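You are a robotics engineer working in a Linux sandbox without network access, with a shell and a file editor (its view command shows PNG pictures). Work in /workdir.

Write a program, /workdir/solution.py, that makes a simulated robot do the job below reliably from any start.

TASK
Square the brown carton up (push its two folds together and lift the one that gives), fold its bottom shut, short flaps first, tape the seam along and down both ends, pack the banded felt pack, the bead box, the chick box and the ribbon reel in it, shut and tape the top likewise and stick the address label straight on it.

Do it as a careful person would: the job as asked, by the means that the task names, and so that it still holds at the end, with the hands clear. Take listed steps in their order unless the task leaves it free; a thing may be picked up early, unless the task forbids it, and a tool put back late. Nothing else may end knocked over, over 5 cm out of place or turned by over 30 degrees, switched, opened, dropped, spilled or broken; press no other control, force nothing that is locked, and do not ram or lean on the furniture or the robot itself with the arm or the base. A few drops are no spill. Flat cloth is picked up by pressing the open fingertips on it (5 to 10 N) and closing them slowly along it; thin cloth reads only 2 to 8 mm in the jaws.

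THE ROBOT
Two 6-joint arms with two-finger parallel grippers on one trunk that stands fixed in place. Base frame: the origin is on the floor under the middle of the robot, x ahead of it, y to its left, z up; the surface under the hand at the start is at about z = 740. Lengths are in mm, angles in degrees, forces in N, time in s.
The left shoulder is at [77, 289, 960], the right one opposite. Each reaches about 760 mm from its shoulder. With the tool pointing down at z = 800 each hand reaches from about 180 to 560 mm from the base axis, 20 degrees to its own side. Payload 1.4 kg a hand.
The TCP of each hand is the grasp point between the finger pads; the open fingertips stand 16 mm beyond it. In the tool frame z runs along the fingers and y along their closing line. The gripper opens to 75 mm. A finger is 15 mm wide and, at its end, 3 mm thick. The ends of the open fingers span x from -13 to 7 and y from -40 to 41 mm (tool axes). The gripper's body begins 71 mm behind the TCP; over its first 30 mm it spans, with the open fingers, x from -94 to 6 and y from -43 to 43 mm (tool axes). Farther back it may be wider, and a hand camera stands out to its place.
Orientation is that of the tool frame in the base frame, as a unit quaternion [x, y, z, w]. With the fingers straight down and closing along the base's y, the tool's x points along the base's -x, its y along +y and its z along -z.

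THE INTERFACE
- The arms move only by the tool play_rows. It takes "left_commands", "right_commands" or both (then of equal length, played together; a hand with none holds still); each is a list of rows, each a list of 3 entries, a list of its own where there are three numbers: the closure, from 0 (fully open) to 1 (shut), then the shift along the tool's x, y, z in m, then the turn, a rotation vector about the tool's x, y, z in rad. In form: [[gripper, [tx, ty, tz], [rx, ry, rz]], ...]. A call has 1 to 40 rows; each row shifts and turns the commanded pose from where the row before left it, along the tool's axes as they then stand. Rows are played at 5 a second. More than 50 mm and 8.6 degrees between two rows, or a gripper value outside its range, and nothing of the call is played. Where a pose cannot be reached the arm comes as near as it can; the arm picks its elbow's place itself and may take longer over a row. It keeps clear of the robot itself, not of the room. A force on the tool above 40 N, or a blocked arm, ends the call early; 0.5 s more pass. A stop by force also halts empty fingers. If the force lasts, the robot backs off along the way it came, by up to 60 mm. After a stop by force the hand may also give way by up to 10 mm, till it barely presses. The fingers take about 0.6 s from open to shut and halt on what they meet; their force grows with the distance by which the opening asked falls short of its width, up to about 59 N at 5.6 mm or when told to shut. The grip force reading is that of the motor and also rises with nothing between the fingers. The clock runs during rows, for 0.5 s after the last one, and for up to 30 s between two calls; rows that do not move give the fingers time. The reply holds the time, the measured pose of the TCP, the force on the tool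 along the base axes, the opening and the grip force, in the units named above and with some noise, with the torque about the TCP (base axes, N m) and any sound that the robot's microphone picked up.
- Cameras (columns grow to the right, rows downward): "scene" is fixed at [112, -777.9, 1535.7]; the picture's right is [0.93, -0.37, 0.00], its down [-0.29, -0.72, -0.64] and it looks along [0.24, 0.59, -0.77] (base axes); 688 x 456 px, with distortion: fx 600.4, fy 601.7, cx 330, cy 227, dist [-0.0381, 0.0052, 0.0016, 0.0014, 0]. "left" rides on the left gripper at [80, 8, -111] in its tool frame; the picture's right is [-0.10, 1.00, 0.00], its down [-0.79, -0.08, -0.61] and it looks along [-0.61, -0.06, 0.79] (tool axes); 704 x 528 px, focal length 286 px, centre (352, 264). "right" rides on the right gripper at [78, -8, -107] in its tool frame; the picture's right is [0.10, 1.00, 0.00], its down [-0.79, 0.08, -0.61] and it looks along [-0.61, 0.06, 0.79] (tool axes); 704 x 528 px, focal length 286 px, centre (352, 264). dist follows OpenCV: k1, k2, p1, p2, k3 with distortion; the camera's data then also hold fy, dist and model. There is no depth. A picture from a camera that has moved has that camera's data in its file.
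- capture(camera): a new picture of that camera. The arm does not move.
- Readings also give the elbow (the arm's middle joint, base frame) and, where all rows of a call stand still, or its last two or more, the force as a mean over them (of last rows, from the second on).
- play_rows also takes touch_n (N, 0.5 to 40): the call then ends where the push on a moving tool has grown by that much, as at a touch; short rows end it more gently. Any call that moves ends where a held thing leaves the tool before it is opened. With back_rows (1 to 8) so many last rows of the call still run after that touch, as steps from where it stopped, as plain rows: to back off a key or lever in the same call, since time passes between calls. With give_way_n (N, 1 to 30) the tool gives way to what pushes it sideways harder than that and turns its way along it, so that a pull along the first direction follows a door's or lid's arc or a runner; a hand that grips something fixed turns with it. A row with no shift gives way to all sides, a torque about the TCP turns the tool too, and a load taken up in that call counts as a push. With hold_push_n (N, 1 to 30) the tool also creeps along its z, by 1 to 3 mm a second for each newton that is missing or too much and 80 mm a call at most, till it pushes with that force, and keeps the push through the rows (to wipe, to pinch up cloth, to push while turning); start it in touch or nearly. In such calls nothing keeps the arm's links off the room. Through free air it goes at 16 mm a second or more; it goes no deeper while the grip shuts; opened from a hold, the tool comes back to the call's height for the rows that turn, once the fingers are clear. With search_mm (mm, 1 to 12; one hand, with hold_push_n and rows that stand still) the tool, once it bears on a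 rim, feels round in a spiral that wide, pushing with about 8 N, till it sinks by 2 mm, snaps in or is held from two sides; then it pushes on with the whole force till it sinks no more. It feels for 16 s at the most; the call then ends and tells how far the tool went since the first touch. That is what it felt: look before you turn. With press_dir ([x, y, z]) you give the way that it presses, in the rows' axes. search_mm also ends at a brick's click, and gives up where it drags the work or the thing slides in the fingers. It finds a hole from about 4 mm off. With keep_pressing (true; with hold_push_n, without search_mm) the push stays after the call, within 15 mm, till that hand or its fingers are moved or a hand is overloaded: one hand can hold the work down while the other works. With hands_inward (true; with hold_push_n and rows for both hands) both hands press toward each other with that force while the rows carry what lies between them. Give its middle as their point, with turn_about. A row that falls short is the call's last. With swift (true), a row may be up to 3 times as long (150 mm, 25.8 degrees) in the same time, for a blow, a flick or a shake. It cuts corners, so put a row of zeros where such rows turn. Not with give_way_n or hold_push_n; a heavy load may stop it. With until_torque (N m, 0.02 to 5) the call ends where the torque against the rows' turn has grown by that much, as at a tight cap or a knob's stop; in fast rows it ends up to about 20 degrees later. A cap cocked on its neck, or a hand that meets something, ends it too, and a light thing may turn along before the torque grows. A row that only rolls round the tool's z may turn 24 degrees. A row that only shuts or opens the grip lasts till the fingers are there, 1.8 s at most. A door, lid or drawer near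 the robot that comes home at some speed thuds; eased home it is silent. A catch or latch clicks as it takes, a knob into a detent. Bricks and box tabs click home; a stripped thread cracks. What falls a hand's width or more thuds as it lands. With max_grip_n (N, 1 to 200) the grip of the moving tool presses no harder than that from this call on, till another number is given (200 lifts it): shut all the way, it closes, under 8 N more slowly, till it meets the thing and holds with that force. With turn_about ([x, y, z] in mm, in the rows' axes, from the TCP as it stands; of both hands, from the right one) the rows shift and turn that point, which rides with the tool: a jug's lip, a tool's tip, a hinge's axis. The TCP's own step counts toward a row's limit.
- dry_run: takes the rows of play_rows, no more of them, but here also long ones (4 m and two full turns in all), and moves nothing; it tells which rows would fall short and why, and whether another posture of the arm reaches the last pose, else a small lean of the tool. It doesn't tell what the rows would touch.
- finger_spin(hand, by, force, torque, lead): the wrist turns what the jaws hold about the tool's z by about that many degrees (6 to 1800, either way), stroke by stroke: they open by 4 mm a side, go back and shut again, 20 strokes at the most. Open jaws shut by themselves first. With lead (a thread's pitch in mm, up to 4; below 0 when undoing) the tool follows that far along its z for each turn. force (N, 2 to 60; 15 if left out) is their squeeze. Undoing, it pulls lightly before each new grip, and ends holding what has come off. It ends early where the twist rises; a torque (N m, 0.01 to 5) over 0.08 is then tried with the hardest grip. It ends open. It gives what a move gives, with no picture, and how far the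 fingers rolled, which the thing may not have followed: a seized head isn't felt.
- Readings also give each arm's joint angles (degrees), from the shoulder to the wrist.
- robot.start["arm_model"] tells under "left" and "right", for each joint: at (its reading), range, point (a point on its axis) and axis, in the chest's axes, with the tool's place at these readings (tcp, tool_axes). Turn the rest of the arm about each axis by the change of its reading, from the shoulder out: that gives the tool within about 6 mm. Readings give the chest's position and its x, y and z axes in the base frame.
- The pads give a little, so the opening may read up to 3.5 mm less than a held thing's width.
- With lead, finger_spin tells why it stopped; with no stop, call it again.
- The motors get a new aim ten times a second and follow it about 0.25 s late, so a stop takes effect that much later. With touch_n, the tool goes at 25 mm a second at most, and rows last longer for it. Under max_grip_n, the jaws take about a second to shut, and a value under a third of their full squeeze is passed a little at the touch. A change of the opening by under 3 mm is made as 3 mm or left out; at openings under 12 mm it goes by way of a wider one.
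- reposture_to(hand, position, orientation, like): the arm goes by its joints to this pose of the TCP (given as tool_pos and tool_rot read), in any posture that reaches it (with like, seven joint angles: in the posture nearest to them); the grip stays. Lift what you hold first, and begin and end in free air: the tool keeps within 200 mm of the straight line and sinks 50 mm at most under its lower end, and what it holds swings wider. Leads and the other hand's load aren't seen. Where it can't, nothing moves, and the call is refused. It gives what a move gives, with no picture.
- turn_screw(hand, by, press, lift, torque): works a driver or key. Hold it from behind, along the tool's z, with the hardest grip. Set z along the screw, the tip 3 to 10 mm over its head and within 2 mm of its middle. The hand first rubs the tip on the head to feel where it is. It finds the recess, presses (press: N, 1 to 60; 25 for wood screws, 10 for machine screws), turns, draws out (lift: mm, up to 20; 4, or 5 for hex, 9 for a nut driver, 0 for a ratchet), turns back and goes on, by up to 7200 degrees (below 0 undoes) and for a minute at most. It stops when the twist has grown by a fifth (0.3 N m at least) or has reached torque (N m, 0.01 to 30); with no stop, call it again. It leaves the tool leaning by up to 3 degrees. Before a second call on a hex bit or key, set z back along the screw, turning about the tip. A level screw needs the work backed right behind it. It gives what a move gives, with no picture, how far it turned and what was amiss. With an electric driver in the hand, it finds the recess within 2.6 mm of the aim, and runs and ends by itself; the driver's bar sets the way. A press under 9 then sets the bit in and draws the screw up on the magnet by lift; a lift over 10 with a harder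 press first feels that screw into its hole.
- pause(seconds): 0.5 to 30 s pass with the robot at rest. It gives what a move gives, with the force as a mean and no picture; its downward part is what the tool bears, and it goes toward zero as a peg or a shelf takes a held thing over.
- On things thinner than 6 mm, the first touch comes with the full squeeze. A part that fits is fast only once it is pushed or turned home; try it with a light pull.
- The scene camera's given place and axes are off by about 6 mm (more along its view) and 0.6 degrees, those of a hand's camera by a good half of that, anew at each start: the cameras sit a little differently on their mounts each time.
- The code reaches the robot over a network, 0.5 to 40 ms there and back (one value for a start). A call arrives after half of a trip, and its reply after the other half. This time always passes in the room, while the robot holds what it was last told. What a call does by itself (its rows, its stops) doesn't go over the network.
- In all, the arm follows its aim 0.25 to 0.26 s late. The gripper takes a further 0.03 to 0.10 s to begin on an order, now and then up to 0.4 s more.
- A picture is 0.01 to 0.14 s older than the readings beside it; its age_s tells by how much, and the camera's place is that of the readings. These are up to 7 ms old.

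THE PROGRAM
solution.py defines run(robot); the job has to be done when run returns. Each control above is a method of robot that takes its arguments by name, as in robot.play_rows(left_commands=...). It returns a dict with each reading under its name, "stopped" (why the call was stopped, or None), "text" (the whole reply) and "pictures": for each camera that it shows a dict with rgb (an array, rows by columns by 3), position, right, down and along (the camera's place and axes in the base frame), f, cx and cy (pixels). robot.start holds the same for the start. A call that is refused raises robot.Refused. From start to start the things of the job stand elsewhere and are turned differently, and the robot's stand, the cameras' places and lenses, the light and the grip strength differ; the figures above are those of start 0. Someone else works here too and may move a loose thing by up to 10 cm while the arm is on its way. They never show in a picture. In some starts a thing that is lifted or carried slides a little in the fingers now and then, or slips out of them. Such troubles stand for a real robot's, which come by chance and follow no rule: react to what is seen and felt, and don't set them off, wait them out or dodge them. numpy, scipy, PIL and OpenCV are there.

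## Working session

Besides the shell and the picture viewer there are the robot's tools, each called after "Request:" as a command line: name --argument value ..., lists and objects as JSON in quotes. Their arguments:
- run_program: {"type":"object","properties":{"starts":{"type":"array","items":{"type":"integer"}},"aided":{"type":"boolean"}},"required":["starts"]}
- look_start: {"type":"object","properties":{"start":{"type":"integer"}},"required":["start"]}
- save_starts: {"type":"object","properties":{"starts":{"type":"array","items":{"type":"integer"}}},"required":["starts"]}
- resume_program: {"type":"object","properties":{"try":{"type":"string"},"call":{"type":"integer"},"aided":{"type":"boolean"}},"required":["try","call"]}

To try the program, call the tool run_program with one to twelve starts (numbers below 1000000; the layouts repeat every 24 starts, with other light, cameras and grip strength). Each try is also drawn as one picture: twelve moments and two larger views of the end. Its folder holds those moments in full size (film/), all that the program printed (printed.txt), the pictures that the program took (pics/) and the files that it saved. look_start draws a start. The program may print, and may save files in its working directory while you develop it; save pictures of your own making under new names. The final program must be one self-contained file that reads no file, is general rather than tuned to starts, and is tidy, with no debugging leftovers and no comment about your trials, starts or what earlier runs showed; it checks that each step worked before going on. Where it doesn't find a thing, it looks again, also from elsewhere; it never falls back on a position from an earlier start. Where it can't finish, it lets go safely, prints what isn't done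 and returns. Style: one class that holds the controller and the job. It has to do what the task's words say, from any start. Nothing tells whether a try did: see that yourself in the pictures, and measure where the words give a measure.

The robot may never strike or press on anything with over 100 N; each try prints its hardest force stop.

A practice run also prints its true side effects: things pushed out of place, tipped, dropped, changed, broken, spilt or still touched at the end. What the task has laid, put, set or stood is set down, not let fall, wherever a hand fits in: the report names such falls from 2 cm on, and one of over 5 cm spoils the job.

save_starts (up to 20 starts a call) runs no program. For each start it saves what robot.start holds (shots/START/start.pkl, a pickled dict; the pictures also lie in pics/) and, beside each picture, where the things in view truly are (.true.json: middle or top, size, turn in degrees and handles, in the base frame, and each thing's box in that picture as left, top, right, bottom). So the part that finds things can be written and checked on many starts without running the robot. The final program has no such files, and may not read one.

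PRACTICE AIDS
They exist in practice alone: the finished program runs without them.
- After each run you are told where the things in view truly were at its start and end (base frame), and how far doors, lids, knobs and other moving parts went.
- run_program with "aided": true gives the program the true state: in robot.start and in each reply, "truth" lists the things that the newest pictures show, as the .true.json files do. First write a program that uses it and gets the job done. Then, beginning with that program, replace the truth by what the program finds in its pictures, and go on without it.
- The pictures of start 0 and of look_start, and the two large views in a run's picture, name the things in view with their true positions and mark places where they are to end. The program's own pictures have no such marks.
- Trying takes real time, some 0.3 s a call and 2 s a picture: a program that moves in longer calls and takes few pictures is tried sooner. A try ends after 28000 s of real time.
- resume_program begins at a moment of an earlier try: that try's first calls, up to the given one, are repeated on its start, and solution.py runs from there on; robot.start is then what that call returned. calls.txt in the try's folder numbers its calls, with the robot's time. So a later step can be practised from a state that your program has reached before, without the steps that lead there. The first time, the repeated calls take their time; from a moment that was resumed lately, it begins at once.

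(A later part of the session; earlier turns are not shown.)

Request:
resume_program --try "062_start1" --call 97 --aided true

```text
start 1: the program ran to its end; ended at 430 s after 18 calls; force stops 0; side effects: post carton back bottom is still touched; post carton front bottom is still touched; post gun is still touched; picture: runs/064_start1/film.png
truly, at the start (base frame, mm): brown carton middle [433.0, -105.0, 742.0], turned -90.0 degrees; banded felt pack middle [288.0, 242.0, 753.0], turned 80.0 degrees; brown carton inside top [391.0, -105.0, 818.0], turned -90.0 degrees; bead box middle [372.0, 131.0, 754.0], turned 160.0 degrees; chick box middle [629.0, 25.0, 757.0], turned 136.0 degrees; ribbon reel middle [415.0, 279.0, 752.0], turned 103.0 degrees; address label middle [588.0, 155.0, 815.0], turned -90.0 degrees; brown carton left bottom flap middle [351.0, -70.0, 748.0], turned to 0.0 degrees (shut 90.0, open 0.0); brown carton front bottom flap middle [347.0, -105.0, 742.0], turned to 0.0 degrees (shut 90.0, open 0.0); brown carton left wall middle [433.0, -70.0, 748.0], turned to 2.0 degrees (shut 90.0, open 0.0); brown carton back bottom flap middle [347.0, -255.0, 751.0], turned to 0.0 degrees (shut 90.0, open 0.0); brown carton back wall middle [433.0, -255.0, 751.0], turned to 178.0 degrees (shut 90.0, open 0.0); brown carton right bottom flap middle [351.0, -290.0, 744.0], turned to -0.0 degrees (shut 90.0, open 0.0); brown carton left top flap middle [515.0, -70.0, 748.0], turned to 0.0 degrees (shut 90.0, open 0.0); brown carton front top flap middle [519.0, -105.0, 742.0], turned to 0.0 degrees (shut 90.0, open 0.0); brown carton right wall middle [433.0, -290.0, 744.0], turned to 2.0 degrees (shut 90.0, open 0.0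)
truly, at the end (base frame, mm): brown carton middle [335.0, -107.0, 864.0], turned -65.0 degrees; brown carton inside top [405.0, -74.0, 906.0], turned -65.0 degrees; chick box middle [629.0, 25.0, 757.0], turned 136.0 degrees; address label middle [588.0, 155.0, 815.0], turned -90.0 degrees; brown carton front bottom flap middle [370.0, -91.0, 912.0], turned to 90.3 degrees (shut 90.0, open 0.0); brown carton back bottom flap middle [442.0, -63.0, 912.0], turned to 90.3 degrees (shut 90.0, open 0.0); brown carton left bottom flap middle [373.0, -11.0, 904.0], turned to 96.6 degrees (shut 90.0, open 0.0); red tape gun middle [463.0, -206.0, 1069.0], turned -71.0 degrees; brown carton right bottom flap middle [439.0, -143.0, 908.0], turned to 90.0 degrees (shut 90.0, open 0.0); brown carton back wall middle [477.0, -47.0, 864.0], turned to 92.4 degrees (shut 90.0, open 0.0); brown carton left wall middle [358.0, 24.0, 864.0], turned to 87.6 degrees (shut 90.0, open 0.0); brown carton right wall middle [454.0, -178.0, 864.0], turned to 87.6 degrees (shut 90.0, open 0.0); brown carton front top flap middle [335.0, -107.0, 778.0], turned to -0.4 degrees (shut 90.0, open 0.0); brown carton right top flap middle [454.0, -178.0, 781.0], turned to -0.0 degrees (shut 90.0, open 0.0); label feeder middle [614.0, 155.0, 777.0], turned -90.0 degrees
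truly, parts that move: brown carton left bottom flap turns from 90 (shut) to 0 (open) degrees: 0 at the start, 0 to 96.6 on the way, 96.6 at the end; brown carton front bottom flap turns from 90 (shut) to 0 (open) degrees: 0 at the start, 0 to 90.3 on the way, 90.3 at the end; brown carton left wall turns from 90 (shut) to 0 (open) degrees: 2 at the start, 2 to 87.6 on the way, 87.6 at the end; brown carton back bottom flap turns from 90 (shut) to 0 (open) degrees: 0 at the start, 0 to 90.3 on the way, 90.3 at the end; brown carton back wall turns from 90 (shut) to 0 (open) degrees: 178 at the start, 92.4 to 178 on the way, 92.4 at the end; brown carton right bottom flap turns from 90 (shut) to 0 (open) degrees: -0 at the start, -0 to 90 on the way, 90 at the end; brown carton left top flap turns from 90 (shut) to 0 (open) degrees: 0 at the start, 0 to 0 on the way, -0 at the end; brown carton front top flap turns from 90 (shut) to 0 (open) degrees: 0 at the start, -0.4 to 0.4 on the way, -0.4 at the end
```

```bash
cd /workdir; R=$(./last.sh); cat $R/log.txt; python3 tile.py a 2 2.0 $R/t0.png:150,80,480,350 $R/t1.png:150,80,480,350
```

```text
 97 401.9 BOX [405 -77 864] az115  bbf:48 btf:2 fbf:47 lbf:97 rbf:89 rw:88
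   left cost 6.1 margin 39 z [0.27 -0.58 -0.77] [0.27 -0.58 -0.77] x [-0.33 0.69 -0.64] [-0.33 0.69 -0.64] steps [0 0 0 0]
104 417.2 -145  -8 roller [-144 4 -12] tau-2 w [0.00 1.00 0.01] F [-0.8 -0.3 3.6] slip [0 -4 2] box [-0 -0 -0] 115 bbf:90 btf:1 fbf:89 lbf:97 rbf:90 rw:88
         true [-0.0 -0.1 0.4] off [0 0 0] gap 104
105 418.2 -135  -8 roller [-136 -0 -7] tau-2 w [0.00 1.00 0.00] F [-0.8 -0.8 2.9] slip [1 -5 2] box [-0 -0 -0] 115 bbf:90 btf:1 fbf:89 lbf:97 rbf:90 rw:88
         true [0.1 -0.6 -0.2] off [0 0 0] gap 98
106 419.9 -125  -8 roller [-127 0 -7] tau-3 w [0.01 1.00 -0.00] F [2.4 -1.0 2.7] slip [-0 -2 3] box [-0 -0 -0] 115 bbf:90 btf:1 fbf:89 lbf:97 rbf:90 rw:88
         true [3.1 -0.9 -0.5] off [-1 0 0] gap 88
107 421.4 -125  10 roller [-127 -3 11] tau-3 w [0.01 1.00 -0.01] F [2.4 0.2 4.8] slip [0 -1 2] box [-0 -0 -0] 115 bbf:90 btf:1 fbf:89 lbf:97 rbf:90 rw:88
         true [3.0 0.3 1.5] off [-1 0 0] gap 96
108 422.7 -125  30 roller [-127 -2 30] tau-3 w [0.01 1.00 -0.01] F [2.4 1.2 5.5] slip [-0 -2 2] box [-0 -0 -0] 115 bbf:90 btf:1 fbf:89 lbf:97 rbf:90 rw:88
         true [3.0 1.1 2.2] off [-1 0 0] gap 105
109 423.8 -125  46 roller [-127 -0 49] tau-3 w [0.01 1.00 -0.01] F [1.8 0.5 4.5] slip [-0 -2 2] box [-0 -0 -0] 115 bbf:90 btf:1 fbf:89 lbf:97 rbf:90 rw:88
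         true [2.5 0.1 1.1] off [-1 0 0] gap 102
111 425.0 -125  58 roller [-116 -2 62] tau-1 w [-0.02 1.00 -0.02] F [-0.3 0.6 4.0] slip [0 -3 2] box [-0 -0 0] 115 bbf:90 fbf:89 lbf:97 rbf:90 rw:88
         true [0.5 0.3 0.7] off [-1 0 0] gap 91
112 426.0 -118  63 roller [-106 2 63] tau-1 w [-0.02 1.00 -0.00] F [-0.6 0.2 3.6] slip [0 -3 1] box [-0 -0 0] 115 bbf:90 fbf:89 lbf:97 rbf:90 rw:88
         true [0.4 0.0 0.3] off [-1 0 0] gap 82
  !! 113  {'heard': 'rip'}
113 427.7 -110  62 roller [-104 4 61] tau-2 w [-0.01 1.00 0.01] F [-0.6 -0.8 -0.5] slip [-1 -4 2] box [0 -0 0] 115 bbf:90 fbf:90 lbf:97 rbf:90 rw:88
         true [0.1 -1.0 -3.8] off [-1 0 -1] gap 80
114 429.6 -100  62 roller [-103 3 60] tau-3 w [0.01 1.00 0.01] F [-0.3 -1.5 -5.1] slip [-2 -4 2] box [0 -0 -0] 115 bbf:90 fbf:90 lbf:97 rbf:90 rw:88
         true [0.4 -1.4 -8.3] off [-1 0 -2] gap 77
```

View /workdir/v/a.png

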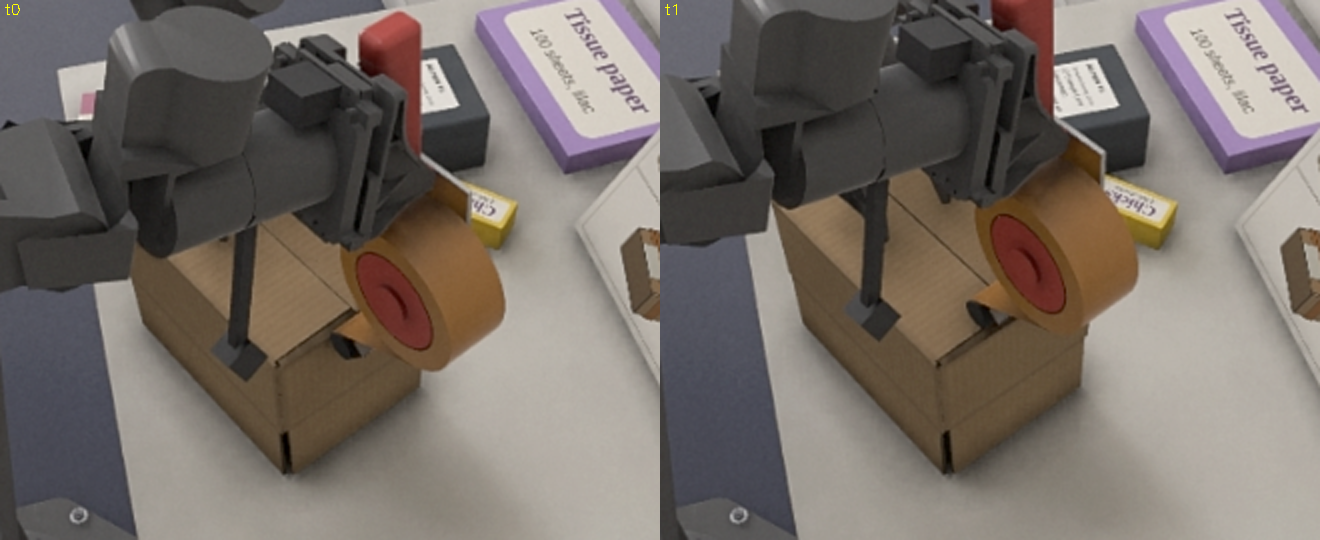

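```bash
cd /workdir; cat > solution.py <<'E'
import sys; sys.path.insert(0,'/workdir')
from x4 import *
@guarded
def run(robot):
    g=Dev(robot,CAL1,at=(64,105)); g.true_things(); explain(g); mock=robot is None; g.blocks.pop('red tape gun')
    box=upright(*g.show()); c,B=box; r=Roller(g,box)
    r.go(-125.5,-8,-3,X,3); r.go(-125.5,-8,-3,X,4); r.go(-125.5,-8,-3,X,5); r.go(-125.5,-8,-3,X,6)
    r.go(-125.5,10,-3,X,5,add=Z); r.go(-125.5,30,-3,X,5); r.go(-125.5,44,-3,X,4); g.snap('scene','t0')
    r.go(-125.5,48,-3,X,2)
    r.go(-125.5,58,-3,X,1.5,learn=False); r.go(-118,63,-3,X,1.5,learn=False)
    r.go(-110,62,-3,-Z,4); r.go(-95,62,-3,-Z,8);  r.go(-80,62,-3,-Z,9); g.snap('scene','t1')
    p,R=g.pose('left'); g.play({'left':[g.solve('left',p+Z*10,R),g.solve('left',p+Z*60+50*r.D,R)]},mm=12); g.show()
    g.travel({'left':A(-20,-10,100,60,90,0)}); g.show()
    for s,t in((-55,-12),(-25,-22),(5,-32),(35,-42),(65,-50),(90,-52)): r.go(s,62,t,-Z,8,mm=8)
    g.snap('scene','t2')
E
./fk.sh 3 | cut -c1-150
```

```text
128 463.7   90  62 roller [380 30 -132] tau-31 w [-0.03 1.00 0.04] F [0.0 0.0 0.0] slip [193 565 1] box [0 0 0] 115 bbf:90 btf:1 fbf:89 lbf:97 rbf:90 
         true [15.2 -18.9 -8.9] off [409 0 -194] gap -30
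  !! 129  {'right hand out of reach': (0, '[213 311 883]', '[90 84 14 35 155 3]')}
```

Request:
resume_program --try "064_start1" --call 105 --aided true

```text
start 1: the program ran to its end; ended at 453 s after 24 calls; force stops 0; side effects: post gun is still touched; picture: runs/065_start1/film.png
truly, at the start (base frame, mm): brown carton middle [433.0, -105.0, 742.0], turned -90.0 degrees; banded felt pack middle [288.0, 242.0, 753.0], turned 80.0 degrees; brown carton inside top [391.0, -105.0, 818.0], turned -90.0 degrees; bead box middle [372.0, 131.0, 754.0], turned 160.0 degrees; chick box middle [629.0, 25.0, 757.0], turned 136.0 degrees; ribbon reel middle [415.0, 279.0, 752.0], turned 103.0 degrees; address label middle [588.0, 155.0, 815.0], turned -90.0 degrees; brown carton left bottom flap middle [351.0, -70.0, 748.0], turned to 0.0 degrees (shut 90.0, open 0.0); brown carton front bottom flap middle [347.0, -105.0, 742.0], turned to 0.0 degrees (shut 90.0, open 0.0); brown carton left wall middle [433.0, -70.0, 748.0], turned to 2.0 degrees (shut 90.0, open 0.0); brown carton back bottom flap middle [347.0, -255.0, 751.0], turned to 0.0 degrees (shut 90.0, open 0.0); brown carton back wall middle [433.0, -255.0, 751.0], turned to 178.0 degrees (shut 90.0, open 0.0); brown carton right bottom flap middle [351.0, -290.0, 744.0], turned to -0.0 degrees (shut 90.0, open 0.0); brown carton left top flap middle [515.0, -70.0, 748.0], turned to 0.0 degrees (shut 90.0, open 0.0); brown carton front top flap middle [519.0, -105.0, 742.0], turned to 0.0 degrees (shut 90.0, open 0.0); brown carton right wall middle [433.0, -290.0, 744.0], turned to 2.0 degrees (shut 90.0, open 0.0)
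truly, at the end (base frame, mm): brown carton middle [334.0, -107.0, 864.0], turned -65.0 degrees; banded felt pack middle [288.0, 242.0, 753.0], turned 80.0 degrees; brown carton inside top [404.0, -74.0, 906.0], turned -65.0 degrees; chick box middle [629.0, 25.0, 757.0], turned 136.0 degrees; ribbon reel middle [415.0, 279.0, 752.0], turned 103.0 degrees; address label middle [588.0, 155.0, 815.0], turned -90.0 degrees; red tape gun middle [329.0, 81.0, 1051.0], turned -65.0 degrees; brown carton left bottom flap middle [372.0, -11.0, 904.0], turned to 96.5 degrees (shut 90.0, open 0.0); brown carton left wall middle [357.0, 24.0, 864.0], turned to 87.6 degrees (shut 90.0, open 0.0); brown carton front bottom flap middle [369.0, -91.0, 912.0], turned to 90.3 degrees (shut 90.0, open 0.0); brown carton back bottom flap middle [441.0, -63.0, 912.0], turned to 90.3 degrees (shut 90.0, open 0.0); brown carton back wall middle [476.0, -47.0, 864.0], turned to 92.4 degrees (shut 90.0, open 0.0); brown carton right bottom flap middle [438.0, -143.0, 908.0], turned to 90.1 degrees (shut 90.0, open 0.0); brown carton front top flap middle [335.0, -107.0, 778.0], turned to 0.4 degrees (shut 90.0, open 0.0); brown carton right wall middle [453.0, -178.0, 864.0], turned to 87.6 degrees (shut 90.0, open 0.0); label feeder middle [614.0, 155.0, 777.0], turned -90.0 degrees
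truly, parts that move: brown carton left bottom flap turns from 90 (shut) to 0 (open) degrees: 0 at the start, 0 to 96.6 on the way, 96.5 at the end; brown carton front bottom flap turns from 90 (shut) to 0 (open) degrees: 0 at the start, 0 to 90.3 on the way, 90.3 at the end; brown carton left wall turns from 90 (shut) to 0 (open) degrees: 2 at the start, 2 to 87.6 on the way, 87.6 at the end; brown carton back bottom flap turns from 90 (shut) to 0 (open) degrees: 0 at the start, 0 to 90.3 on the way, 90.3 at the end; brown carton back wall turns from 90 (shut) to 0 (open) degrees: 178 at the start, 92.4 to 178 on the way, 92.4 at the end; brown carton right bottom flap turns from 90 (shut) to 0 (open) degrees: -0 at the start, -0 to 90.1 on the way, 90.1 at the end; brown carton left top flap turns from 90 (shut) to 0 (open) degrees: 0 at the start, 0 to 0 on the way, -0 at the end; brown carton front top flap turns from 90 (shut) to 0 (open) degrees: 0 at the start, -0.4 to 0.4 on the way, 0.4 at the end
```

```bash
cd /workdir; R=$(./last.sh); sed 's/ slip.*box/ box/; s/lbf.*//' $R/log.txt; python3 tile.py a 3 1.5 $R/t0.png:150,80,480,350 $R/t1.png:150,80,480,350 $R/t2.png:150,80,480,350
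```

```text
105 418.2 BOX [405 -77 864] az115  bbf:90 btf:1 fbf:89 
106 419.9 -125  -8 roller [-127 2 -9] tau-3 w [0.01 1.00 0.01] F [2.5 -0.9 2.7] box [-0 0 -0] 115 bbf:90 btf:1 fbf:89 
         true [3.1 -0.7 -0.6] off [-1 0 0] gap 88
107 420.8 -125  -8 roller [-126 2 -9] tau-3 w [0.01 1.00 0.00] F [3.5 -1.3 2.4] box [0 0 0] 115 bbf:90 btf:1 fbf:89 
         true [4.0 -1.2 -0.9] off [-1 0 0] gap 88
108 421.7 -125  -8 roller [-125 2 -9] tau-3 w [0.01 1.00 0.00] F [4.4 -1.8 2.1] box [0 0 -0] 115 bbf:90 btf:1 fbf:89 
         true [5.0 -1.6 -1.2] off [-0 0 0] gap 88
109 422.6 -125  -8 roller [-124 2 -9] tau-2 w [0.01 1.00 0.00] F [5.3 -2.2 1.7] box [0 0 -0] 115 bbf:90 btf:1 fbf:89 
         true [5.9 -2.1 -1.6] off [1 0 0] gap 87
  !! 110  {'heard': 'rip'}
110 424.3 -125  10 roller [-125 -2 8] tau-3 w [0.01 1.00 -0.01] F [4.3 0.8 5.4] box [0 0 -0] 115 bbf:90 btf:1 fbf:89 
         true [5.0 0.6 2.0] off [0 0 0] gap 94
111 425.6 -125  30 roller [-125 -2 30] tau-3 w [0.01 1.00 -0.01] F [4.3 1.4 5.8] box [0 0 -0] 115 bbf:90 btf:1 fbf:89 
         true [4.9 1.2 2.5] off [1 0 0] gap 103
  !! 112  {'heard': 'rip'}
112 426.7 -125  44 roller [-126 -0 45] tau-3 w [0.01 1.00 -0.01] F [3.4 0.9 5.3] box [0 0 -0] 115 bbf:90 btf:1 fbf:89 
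         true [4.0 0.7 2.0] off [-0 0 0] gap 101
114 427.9 -125  48 roller [-122 -4 55] tau-2 w [-0.00 1.00 -0.03] F [0.9 0.7 4.2] box [1 0 0] 115 bbf:90 fbf:89 
         true [1.6 0.5 0.9] off [3 0 0] gap 97
115 428.6 -125  58 roller [-117 0 61] tau-2 w [-0.02 1.00 -0.01] F [0.1 -0.2 3.4] box [1 0 0] 115 bbf:90 fbf:89 
         true [1.1 -0.2 0.1] off [3 0 0] gap 92
116 429.5 -118  63 roller [-100 1 63] tau-1 w [-0.03 1.00 -0.00] F [-0.8 0.3 3.7] box [1 0 0] 115 bbf:90 fbf:89 
         true [0.2 0.4 0.6] off [3 0 0] gap 77
  !! 117  {'heard': 'rip'}
117 431.6 -110  62 roller [-99 4 61] tau-2 w [-0.00 1.00 0.01] F [-0.7 -0.3 -1.0] box [1 0 0] 115 bbf:90 fbf:90 
         true [-0.1 -0.2 -4.4] off [3 0 -1] gap 75
118 433.5  -95  62 roller [-97 3 60] tau-3 w [0.01 1.00 0.01] F [-0.2 -0.8 -5.0] box [1 0 0] 115 bbf:90 fbf:90 
         true [0.5 -0.7 -8.3] off [3 0 -2] gap 71
  !! 119  {'heard': 'rip'}
119 434.9  -80  62 roller [-84 1 59] tau-4 w [0.02 1.00 -0.00] F [0.4 -0.7 -5.6] box [1 0 0] 115 bbf:90 fbf:90 
         true [1.1 -0.7 -9.0] off [3 0 -2] gap 57
121 438.2 BOX [406 -77 864] az115  bbf:90 fbf:90 
122 441.2 BOX [406 -77 864] az115  bbf:90 fbf:90 
  !! 123  {'heard': 'rip'}
123 443.1  -55  62 roller [-44 -2 61] tau-10 w [-0.01 1.00 -0.01] F [-0.2 -0.5 -4.6] box [1 0 0] 115 bbf:90 fbf:90 
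         true [0.3 -0.4 -7.9] off [3 0 -1] gap 420
  !! 124  {'heard': 'rip'}
124 445.3  -25  62 roller [-21 3 62] tau-21 w [0.00 1.00 0.00] F [-0.4 -2.1 -5.9] box [1 0 0] 115 bbf:90 fbf:90 
         true [-0.1 -1.9 -9.3] off [3 0 0] gap 347
  !! 125  {'heard': 'rip'}
125 447.4    5  62 roller [8 1 63] tau-31 w [-0.00 1.00 -0.00] F [-0.1 -1.8 -4.6] box [1 0 0] 115 bbf:90 fbf:90 
         true [-0.0 -1.7 -8.1] off [3 0 1] gap 273
  !! 126  {'heard': 'rip'}
126 449.6   35  62 roller [36 -1 62] tau-41 w [-0.01 1.00 -0.01] F [1.1 -0.3 -3.6] box [1 0 0] 115 bbf:90 fbf:90 
         true [0.7 -0.6 -7.4] off [3 0 0] gap 207
  !! 127  {'heard': 'rip'}
127 451.5   65  62 roller [70 -1 62] tau-49 w [-0.00 1.00 0.00] F [1.2 -0.9 -3.8] box [0 0 0] 115 bbf:90 fbf:90 
         true [0.4 -0.7 -8.0] off [3 0 0] gap 149
  !! 128  {'heard': 'rip'}
128 452.8   90  62 roller [93 0 63] tau-51 w [0.00 1.00 -0.00] F [1.2 -0.8 -4.1] box [-0 0 0] 115 bbf:90 fbf:90 
         true [0.4 -0.8 -8.2] off [3 0 1] gap 116
```

View /workdir/v/a.png

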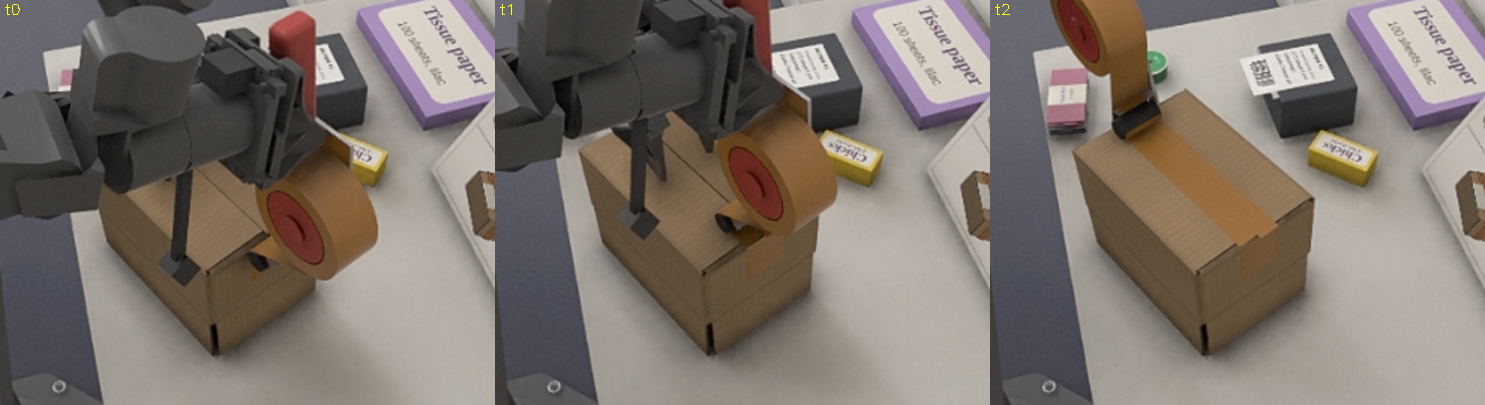

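```bash
cd /workdir; cat > solution.py <<'E'
import sys; sys.path.insert(0,'/workdir')
from x4 import *
@guarded
def run(robot):
    g=Dev(robot,CAL1,at=(65,129)); g.true_things(); explain(g); mock=robot is None; g.blocks.pop('red tape gun')
    box=upright(*g.show()); c,B=box; r=Roller(g,box); r.off=A(2,0,0)
    path=[(90,62,-52),(125.5,50,-52),(125.5,-5,-52),(125.5,-5,-20)]
    for along,side in((0,0),(30,0),(0,45),(30,45),(-20,45)):
        bl=g.surroundings('carton')+[whole_carton(box,(FLAP,2))]
        K=[press_knot(c+B@A(along,side,50),Z,14,bl,ATTITUDES[ATTITUDES[:,2,2]<-.6]) for p in path]
        W={'left':g.plan('left',K,TIP,0,dict(q=[r.q(A(s,0,z),t) for s,z,t in path],opening=22),rigid=True,touching=True)}
        if W['left']: rep(g,W); print(along,side,[int(g.arms_gap('left',W['left']['q'][0],r.q(A(s,0,z),t))) for s,z,t in path],f0(W['left']['q'][0]))
    print([f0(r.q(A(s,0,z),t)) for s,z,t in path])
E
./fk.sh 30 | cut -c1-190
```

```text
129 452.8 BOX [405 -77 864] az115  bbf:90 fbf:90 lbf:96 rbf:90 rw:88
 no way left
   knot 0 reach 344 free 309 apart 0 rigid 0 margin 67 gap 25 arms -16 [40 21 103 7 69 -1]
   knot 1 reach 344 free 309 apart 0 rigid 0 margin 67 gap 25 arms -15 [40 21 103 7 69 -1]
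   knot 2 reach 344 free 309 apart 0 rigid 0 margin 67 gap 25 arms 8 [40 21 103 7 69 -1]
   knot 3 reach 344 free 309 apart 0 rigid 0 margin 67 gap 25 arms -9 [40 21 103 7 69 -1]
 no way left
   knot 0 reach 283 free 248 apart 0 rigid 0 margin 70 gap 25 arms -18 [50 24 101 4 90 -28]
   knot 1 reach 283 free 248 apart 0 rigid 0 margin 70 gap 25 arms -19 [50 24 101 4 90 -28]
   knot 2 reach 283 free 248 apart 0 rigid 0 margin 70 gap 25 arms -3 [50 24 101 4 90 -28]
   knot 3 reach 283 free 248 apart 0 rigid 0 margin 70 gap 25 arms -18 [50 24 101 4 90 -28]
 no way left
   knot 0 reach 314 free 280 apart 0 rigid 0 margin 69 gap 25 arms -12 [46 22 102 5 100 -6]
   knot 1 reach 314 free 280 apart 0 rigid 0 margin 69 gap 25 arms -10 [46 22 102 5 100 -6]
   knot 2 reach 314 free 280 apart 0 rigid 0 margin 69 gap 25 arms 4 [46 22 102 5 100 -6]
   knot 3 reach 314 free 280 apart 0 rigid 0 margin 69 gap 25 arms 8 [46 22 102 5 100 -6]
 no way left
   knot 0 reach 254 free 222 apart 0 rigid 0 margin 68 gap 25 arms -19 [46 26 99 4 87 -46]
   knot 1 reach 254 free 222 apart 0 rigid 0 margin 68 gap 25 arms -15 [46 26 99 4 87 -46]
   knot 2 reach 254 free 222 apart 0 rigid 0 margin 68 gap 25 arms -9 [46 26 99 4 87 -46]
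   knot 3 reach 254 free 222 apart 0 rigid 0 margin 68 gap 25 arms -0 [46 26 99 4 87 -46]
 no way left
   knot 0 reach 358 free 322 apart 0 rigid 0 margin 65 gap 25 arms -9 [47 19 105 8 113 35]
   knot 1 reach 358 free 322 apart 0 rigid 0 margin 65 gap 25 arms -6 [47 19 105 8 113 35]
   knot 2 reach 358 free 322 apart 0 rigid 0 margin 65 gap 25 arms 3 [47 19 105 8 113 35]
   knot 3 reach 358 free 322 apart 0 rigid 0 margin 65 gap 25 arms 18 [47 19 105 8 113 35]
['[74 23 98 -7 149 -39]', '[77 29 91 -5 152 -37]', '[77 34 97 -15 152 -37]', '[65 9 114 -7 133 -8]']
```

```bash
cd /workdir; cat > /tmp/s1.py <<'E'
import sys; sys.path.insert(0,'/workdir')
from x4 import *
g=Dev(None,at=(65,129)); g.joint_error={h:np.zeros(6) for h in SIDE}; g.base_error={h:np.zeros(3) for h in SIDE}
g.blocks={k:g.blocks[k] for k in('table','stand')}
AT=ATTITUDES[ATTITUDES[:,2,2]<-.3]
out=[]
for x,y,az in zip(*combinations((350,390,430,470,510),(-200,-160,-120,-80,-40,0,40),(85,100,115,130,145,160))):
    box=stand(x,y,az); c,B=box; D=-B[:,0]; bl=g.surroundings()+[whole_carton(box,(FLAP,2))]; L=None
    for beta in(-15,0,15,35):
        H=frame(A(sin(beta),0,-cos(beta)),X); o=H.T@-A(-178,32,-7); g.mem['gun']=(o,H.T); b=gun_balls(); g.load['right']=np.column_stack([o+b[:,:3]@H,b[:,3]])
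        def Q(s,z,t): return g.solve('right',c+D*s+Z*z,gunG(D,t)@H,o)
        for tf in(-42,-60):
            q=np.array([Q(*p) for p in((-140,-8,-3),(-125,60,-3),(-80,62,-4),(0,62,-25),(100,62,tf),(130,55,tf),(130,-5,tf),(130,-5,-20))])
            m=margin(q).min()
            if m<3 or g.clearance('right',q,g.surroundings(),22).min()<10: continue
            if L is None:
                L=[]
                for along,side in((-40,40),(0,0),(0,40),(-40,0)):
                    k=press_knot(c+B@A(along,side,50),Z,14,bl,AT); ql=g.solve('left',k['place'],k['axes'],TIP); ok=np.minimum(margin(ql),margin(g.loaded('left',ql,-14*Z,TIP)))>3; ql=ql[ok]
                    if len(ql): L.append(ql[g.clearance('left',ql,bl,0,True)>5])
                L=np.vstack(L) if L else np.zeros((0,6))
                if len(L): BL=g.balls('left',L,0)
            if not len(L): continue
            gap=np.min([ball_gaps(BL,g.balls('right',qq,22)) for qq in q[4:]],0)
            out.append((gap.max(),x,y,az,beta,tf,m,f0(L[gap.argmax()])))
out.sort(reverse=True)
for o in out[:40]: print('gap %.0f box %d %d az %d beta %d tf %d margin %.0f %s'%o)
print(len(out))
E
time python3 /tmp/s1.py
```

```text
gap 72 box 350 -120 az 160 beta 35 tf -42 margin 24 [33 60 41 81 25 -47]
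gap 72 box 350 -120 az 160 beta 35 tf -60 margin 19 [33 60 41 81 25 -47]
gap 72 box 350 -120 az 160 beta 15 tf -42 margin 14 [33 60 41 81 25 -47]
gap 72 box 350 -120 az 160 beta 15 tf -60 margin 8 [33 60 41 81 25 -47]
gap 71 box 390 0 az 160 beta 35 tf -42 margin 8 [17 46 69 74 25 -53]
gap 71 box 390 0 az 160 beta 35 tf -60 margin 8 [17 46 69 74 25 -53]
gap 71 box 430 -40 az 160 beta 15 tf -42 margin 24 [20 59 44 79 25 -46]
gap 71 box 430 -40 az 160 beta 15 tf -60 margin 19 [20 59 44 79 25 -46]
gap 71 box 390 0 az 160 beta 15 tf -42 margin 31 [17 46 69 74 25 -53]
gap 71 box 390 0 az 160 beta 15 tf -60 margin 28 [17 46 69 74 25 -53]
gap 71 box 390 0 az 160 beta 0 tf -42 margin 19 [17 46 69 74 25 -53]
gap 71 box 390 0 az 160 beta 0 tf -60 margin 12 [17 46 69 74 25 -53]
gap 71 box 390 -80 az 160 beta 15 tf -42 margin 17 [26 47 67 55 26 -32]
gap 71 box 390 -80 az 160 beta 15 tf -60 margin 11 [26 47 67 55 26 -32]
gap 71 box 390 -80 az 160 beta 0 tf -42 margin 5 [26 47 67 55 26 -32]
gap 71 box 390 -160 az 160 beta 35 tf -42 margin 7 [34 54 56 44 28 -15]
gap 71 box 390 -160 az 160 beta 35 tf -60 margin 7 [34 54 56 44 28 -15]
gap 71 box 390 -160 az 160 beta 15 tf -42 margin 11 [34 54 56 44 28 -15]
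gap 71 box 350 -80 az 160 beta 35 tf -42 margin 30 [29 37 84 43 26 -26]
gap 71 box 350 -80 az 160 beta 35 tf -60 margin 21 [29 37 84 43 26 -26]
gap 71 box 350 -80 az 160 beta 15 tf -42 margin 18 [29 37 84 43 26 -26]
gap 71 box 350 -80 az 160 beta 15 tf -60 margin 14 [29 37 84 43 26 -26]
gap 71 box 350 -200 az 160 beta 15 tf -42 margin 9 [41 49 66 29 31 -4]
gap 71 box 350 -200 az 160 beta 15 tf -60 margin 4 [41 49 66 29 31 -4]
gap 71 box 430 -40 az 160 beta 0 tf -42 margin 14 [20 59 44 79 25 -46]
gap 71 box 430 -40 az 160 beta 0 tf -60 margin 10 [20 59 44 79 25 -46]
gap 71 box 430 -80 az 160 beta 0 tf -42 margin 7 [24 61 41 71 25 -36]
gap 71 box 390 40 az 160 beta 15 tf -42 margin 39 [12 46 68 84 26 -64]
gap 71 box 390 40 az 160 beta 15 tf -60 margin 37 [12 46 68 84 26 -64]
gap 71 box 390 40 az 160 beta 0 tf -42 margin 28 [12 46 68 84 26 -64]
gap 71 box 390 40 az 160 beta 0 tf -60 margin 15 [12 46 68 84 26 -64]
gap 71 box 390 -40 az 160 beta 35 tf -42 margin 13 [22 46 68 64 25 -42]
gap 71 box 390 -40 az 160 beta 35 tf -60 margin 13 [22 46 68 64 25 -42]
gap 71 box 390 -80 az 160 beta 35 tf -42 margin 14 [26 47 67 55 26 -32]
gap 71 box 390 -80 az 160 beta 35 tf -60 margin 14 [26 47 67 55 26 -32]
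gap 71 box 390 -120 az 160 beta 35 tf -42 margin 12 [30 49 63 48 27 -22]
gap 71 box 390 -120 az 160 beta 35 tf -60 margin 12 [30 49 63 48 27 -22]
gap 71 box 390 -120 az 160 beta 15 tf -42 margin 13 [30 49 63 48 27 -22]
gap 71 box 390 -120 az 160 beta 15 tf -60 margin 4 [30 49 63 48 27 -22]
gap 71 box 390 -200 az 160 beta 15 tf -42 margin 6 [38 60 45 43 30 -9]
960
real	3m46.314s
user	2m38.461s
sys	1m7.962s
```

```bash
cd /workdir; python3 - <<'E'
s=open('/tmp/s1.py').read()
s=s.replace("combinations((350,390,430,470,510),(-200,-160,-120,-80,-40,0,40),(85,100,115,130,145,160))","combinations((350,390,430),(-120,-80,-40,0,40),(120,130,140,150))").replace("for beta in(-15,0,15,35)","for beta in(0,15)").replace("(-42,-60)","(-48,)").replace("AT=ATTITUDES[ATTITUDES[:,2,2]<-.3]","AT=ATTITUDES[ATTITUDES[:,2,2]<-.6]").replace(">3; ql",">8; ql")
s=s[:s.index('out.sort')]+'''
for az in(120,130,140,150):
  print('az',az)
  for x in(350,390,430):
    print('  x',x,'  '.join('/'.join(([ '%3.0f(%2.0f)'%(o[0],o[6]) for o in out if o[1:5]==(x,y,az,b)] or ['   -   '])[0] for b in(0,15)) for y in(-120,-80,-40,0,40)))
'''
open('/tmp/s1.py','w').write(s)
E
export OMP_NUM_THREADS=1 OPENBLAS_NUM_THREADS=1; time python3 /tmp/s1.py
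```

```text
az 120
  x 350  11(23)/ 11(21)    6(23)/  6(21)    2(23)/ -0(21)   -5(25)/-11(21)  -13(28)/-31(21)
  x 390  -1(28)/ -1(27)   -9(30)/ -9(26)   -2(31)/ -9(25)   -3(33)/-15(25)  -10(34)/-33(23)
  x 430 -14(29)/-14(32)  -15(32)/-20(31)   -8(36)/-19(30)   -8(39)/-21(29)  -11(39)/-34(21)
az 130
  x 350  44(20)/ 44(26)   31(27)/ 31(26)   16(30)/ 16(26)    6(32)/  6(26)   -4(35)/-14(27)
  x 390  35(23)/ 35(33)   25(27)/ 25(32)   13(30)/ 13(32)    5(34)/  5(31)   -2(39)/ -8(31)
  x 430  24(25)/ 24(39)   11(27)/ 11(38)   -0(31)/ -0(37)   -1(35)/ -2(36)   -0(39)/ -9(36)
az 140
  x 350  65(14)/ 65(29)   65(20)/ 65(32)   51(26)/ 51(32)   28(29)/ 28(33)    9(33)/  9(33)
  x 390  57(16)/ 57(30)   57(22)/ 57(36)   45(26)/ 45(39)   24(29)/ 24(39)    8(33)/  8(38)
  x 430  53(18)/ 53(30)   48(25)/ 48(38)   32(26)/ 32(45)   24(29)/ 24(44)   10(33)/ 10(44)
az 150
  x 350  69( 6)/ 69(20)   69(14)/ 69(27)   69(20)/ 69(34)   69(25)/ 69(40)   49(28)/ 49(41)
  x 390  65( 6)/ 65(18)   69(14)/ 69(26)   69(22)/ 69(34)   68(25)/ 68(43)   38(28)/ 38(47)
  x 430  61( 7)/ 61(18)   61(15)/ 61(26)   61(23)/ 61(34)   55(26)/ 55(43)   31(28)/ 31(47)
real	0m25.775s
user	0m18.365s
sys	0m7.385s
```

```bash
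cd /workdir; ls; wc -l src/*.py dev.py x3.py x4.py exp.py
```

```text
__pycache__
c0.txt
c1.txt
cal1.py
cal2.py
cal3.py
cal4.py
core.py
dev.py
exp.py
fake.py
fk.sh
fr.py
geo.py
kin.py
last.sh
lay.py
lib.py
ortho.py
pics
runs
s_tape.py
shots
solution.py
src
st
start0
tile.py
v
x.py
x2.py
x3.py
x4.py
  174 src/10_geometry.py
   88 src/20_carton.py
  284 src/30_control.py
   56 src/50_turn.py
   96 dev.py
   51 x3.py
   65 x4.py
   76 exp.py
  890 total
```

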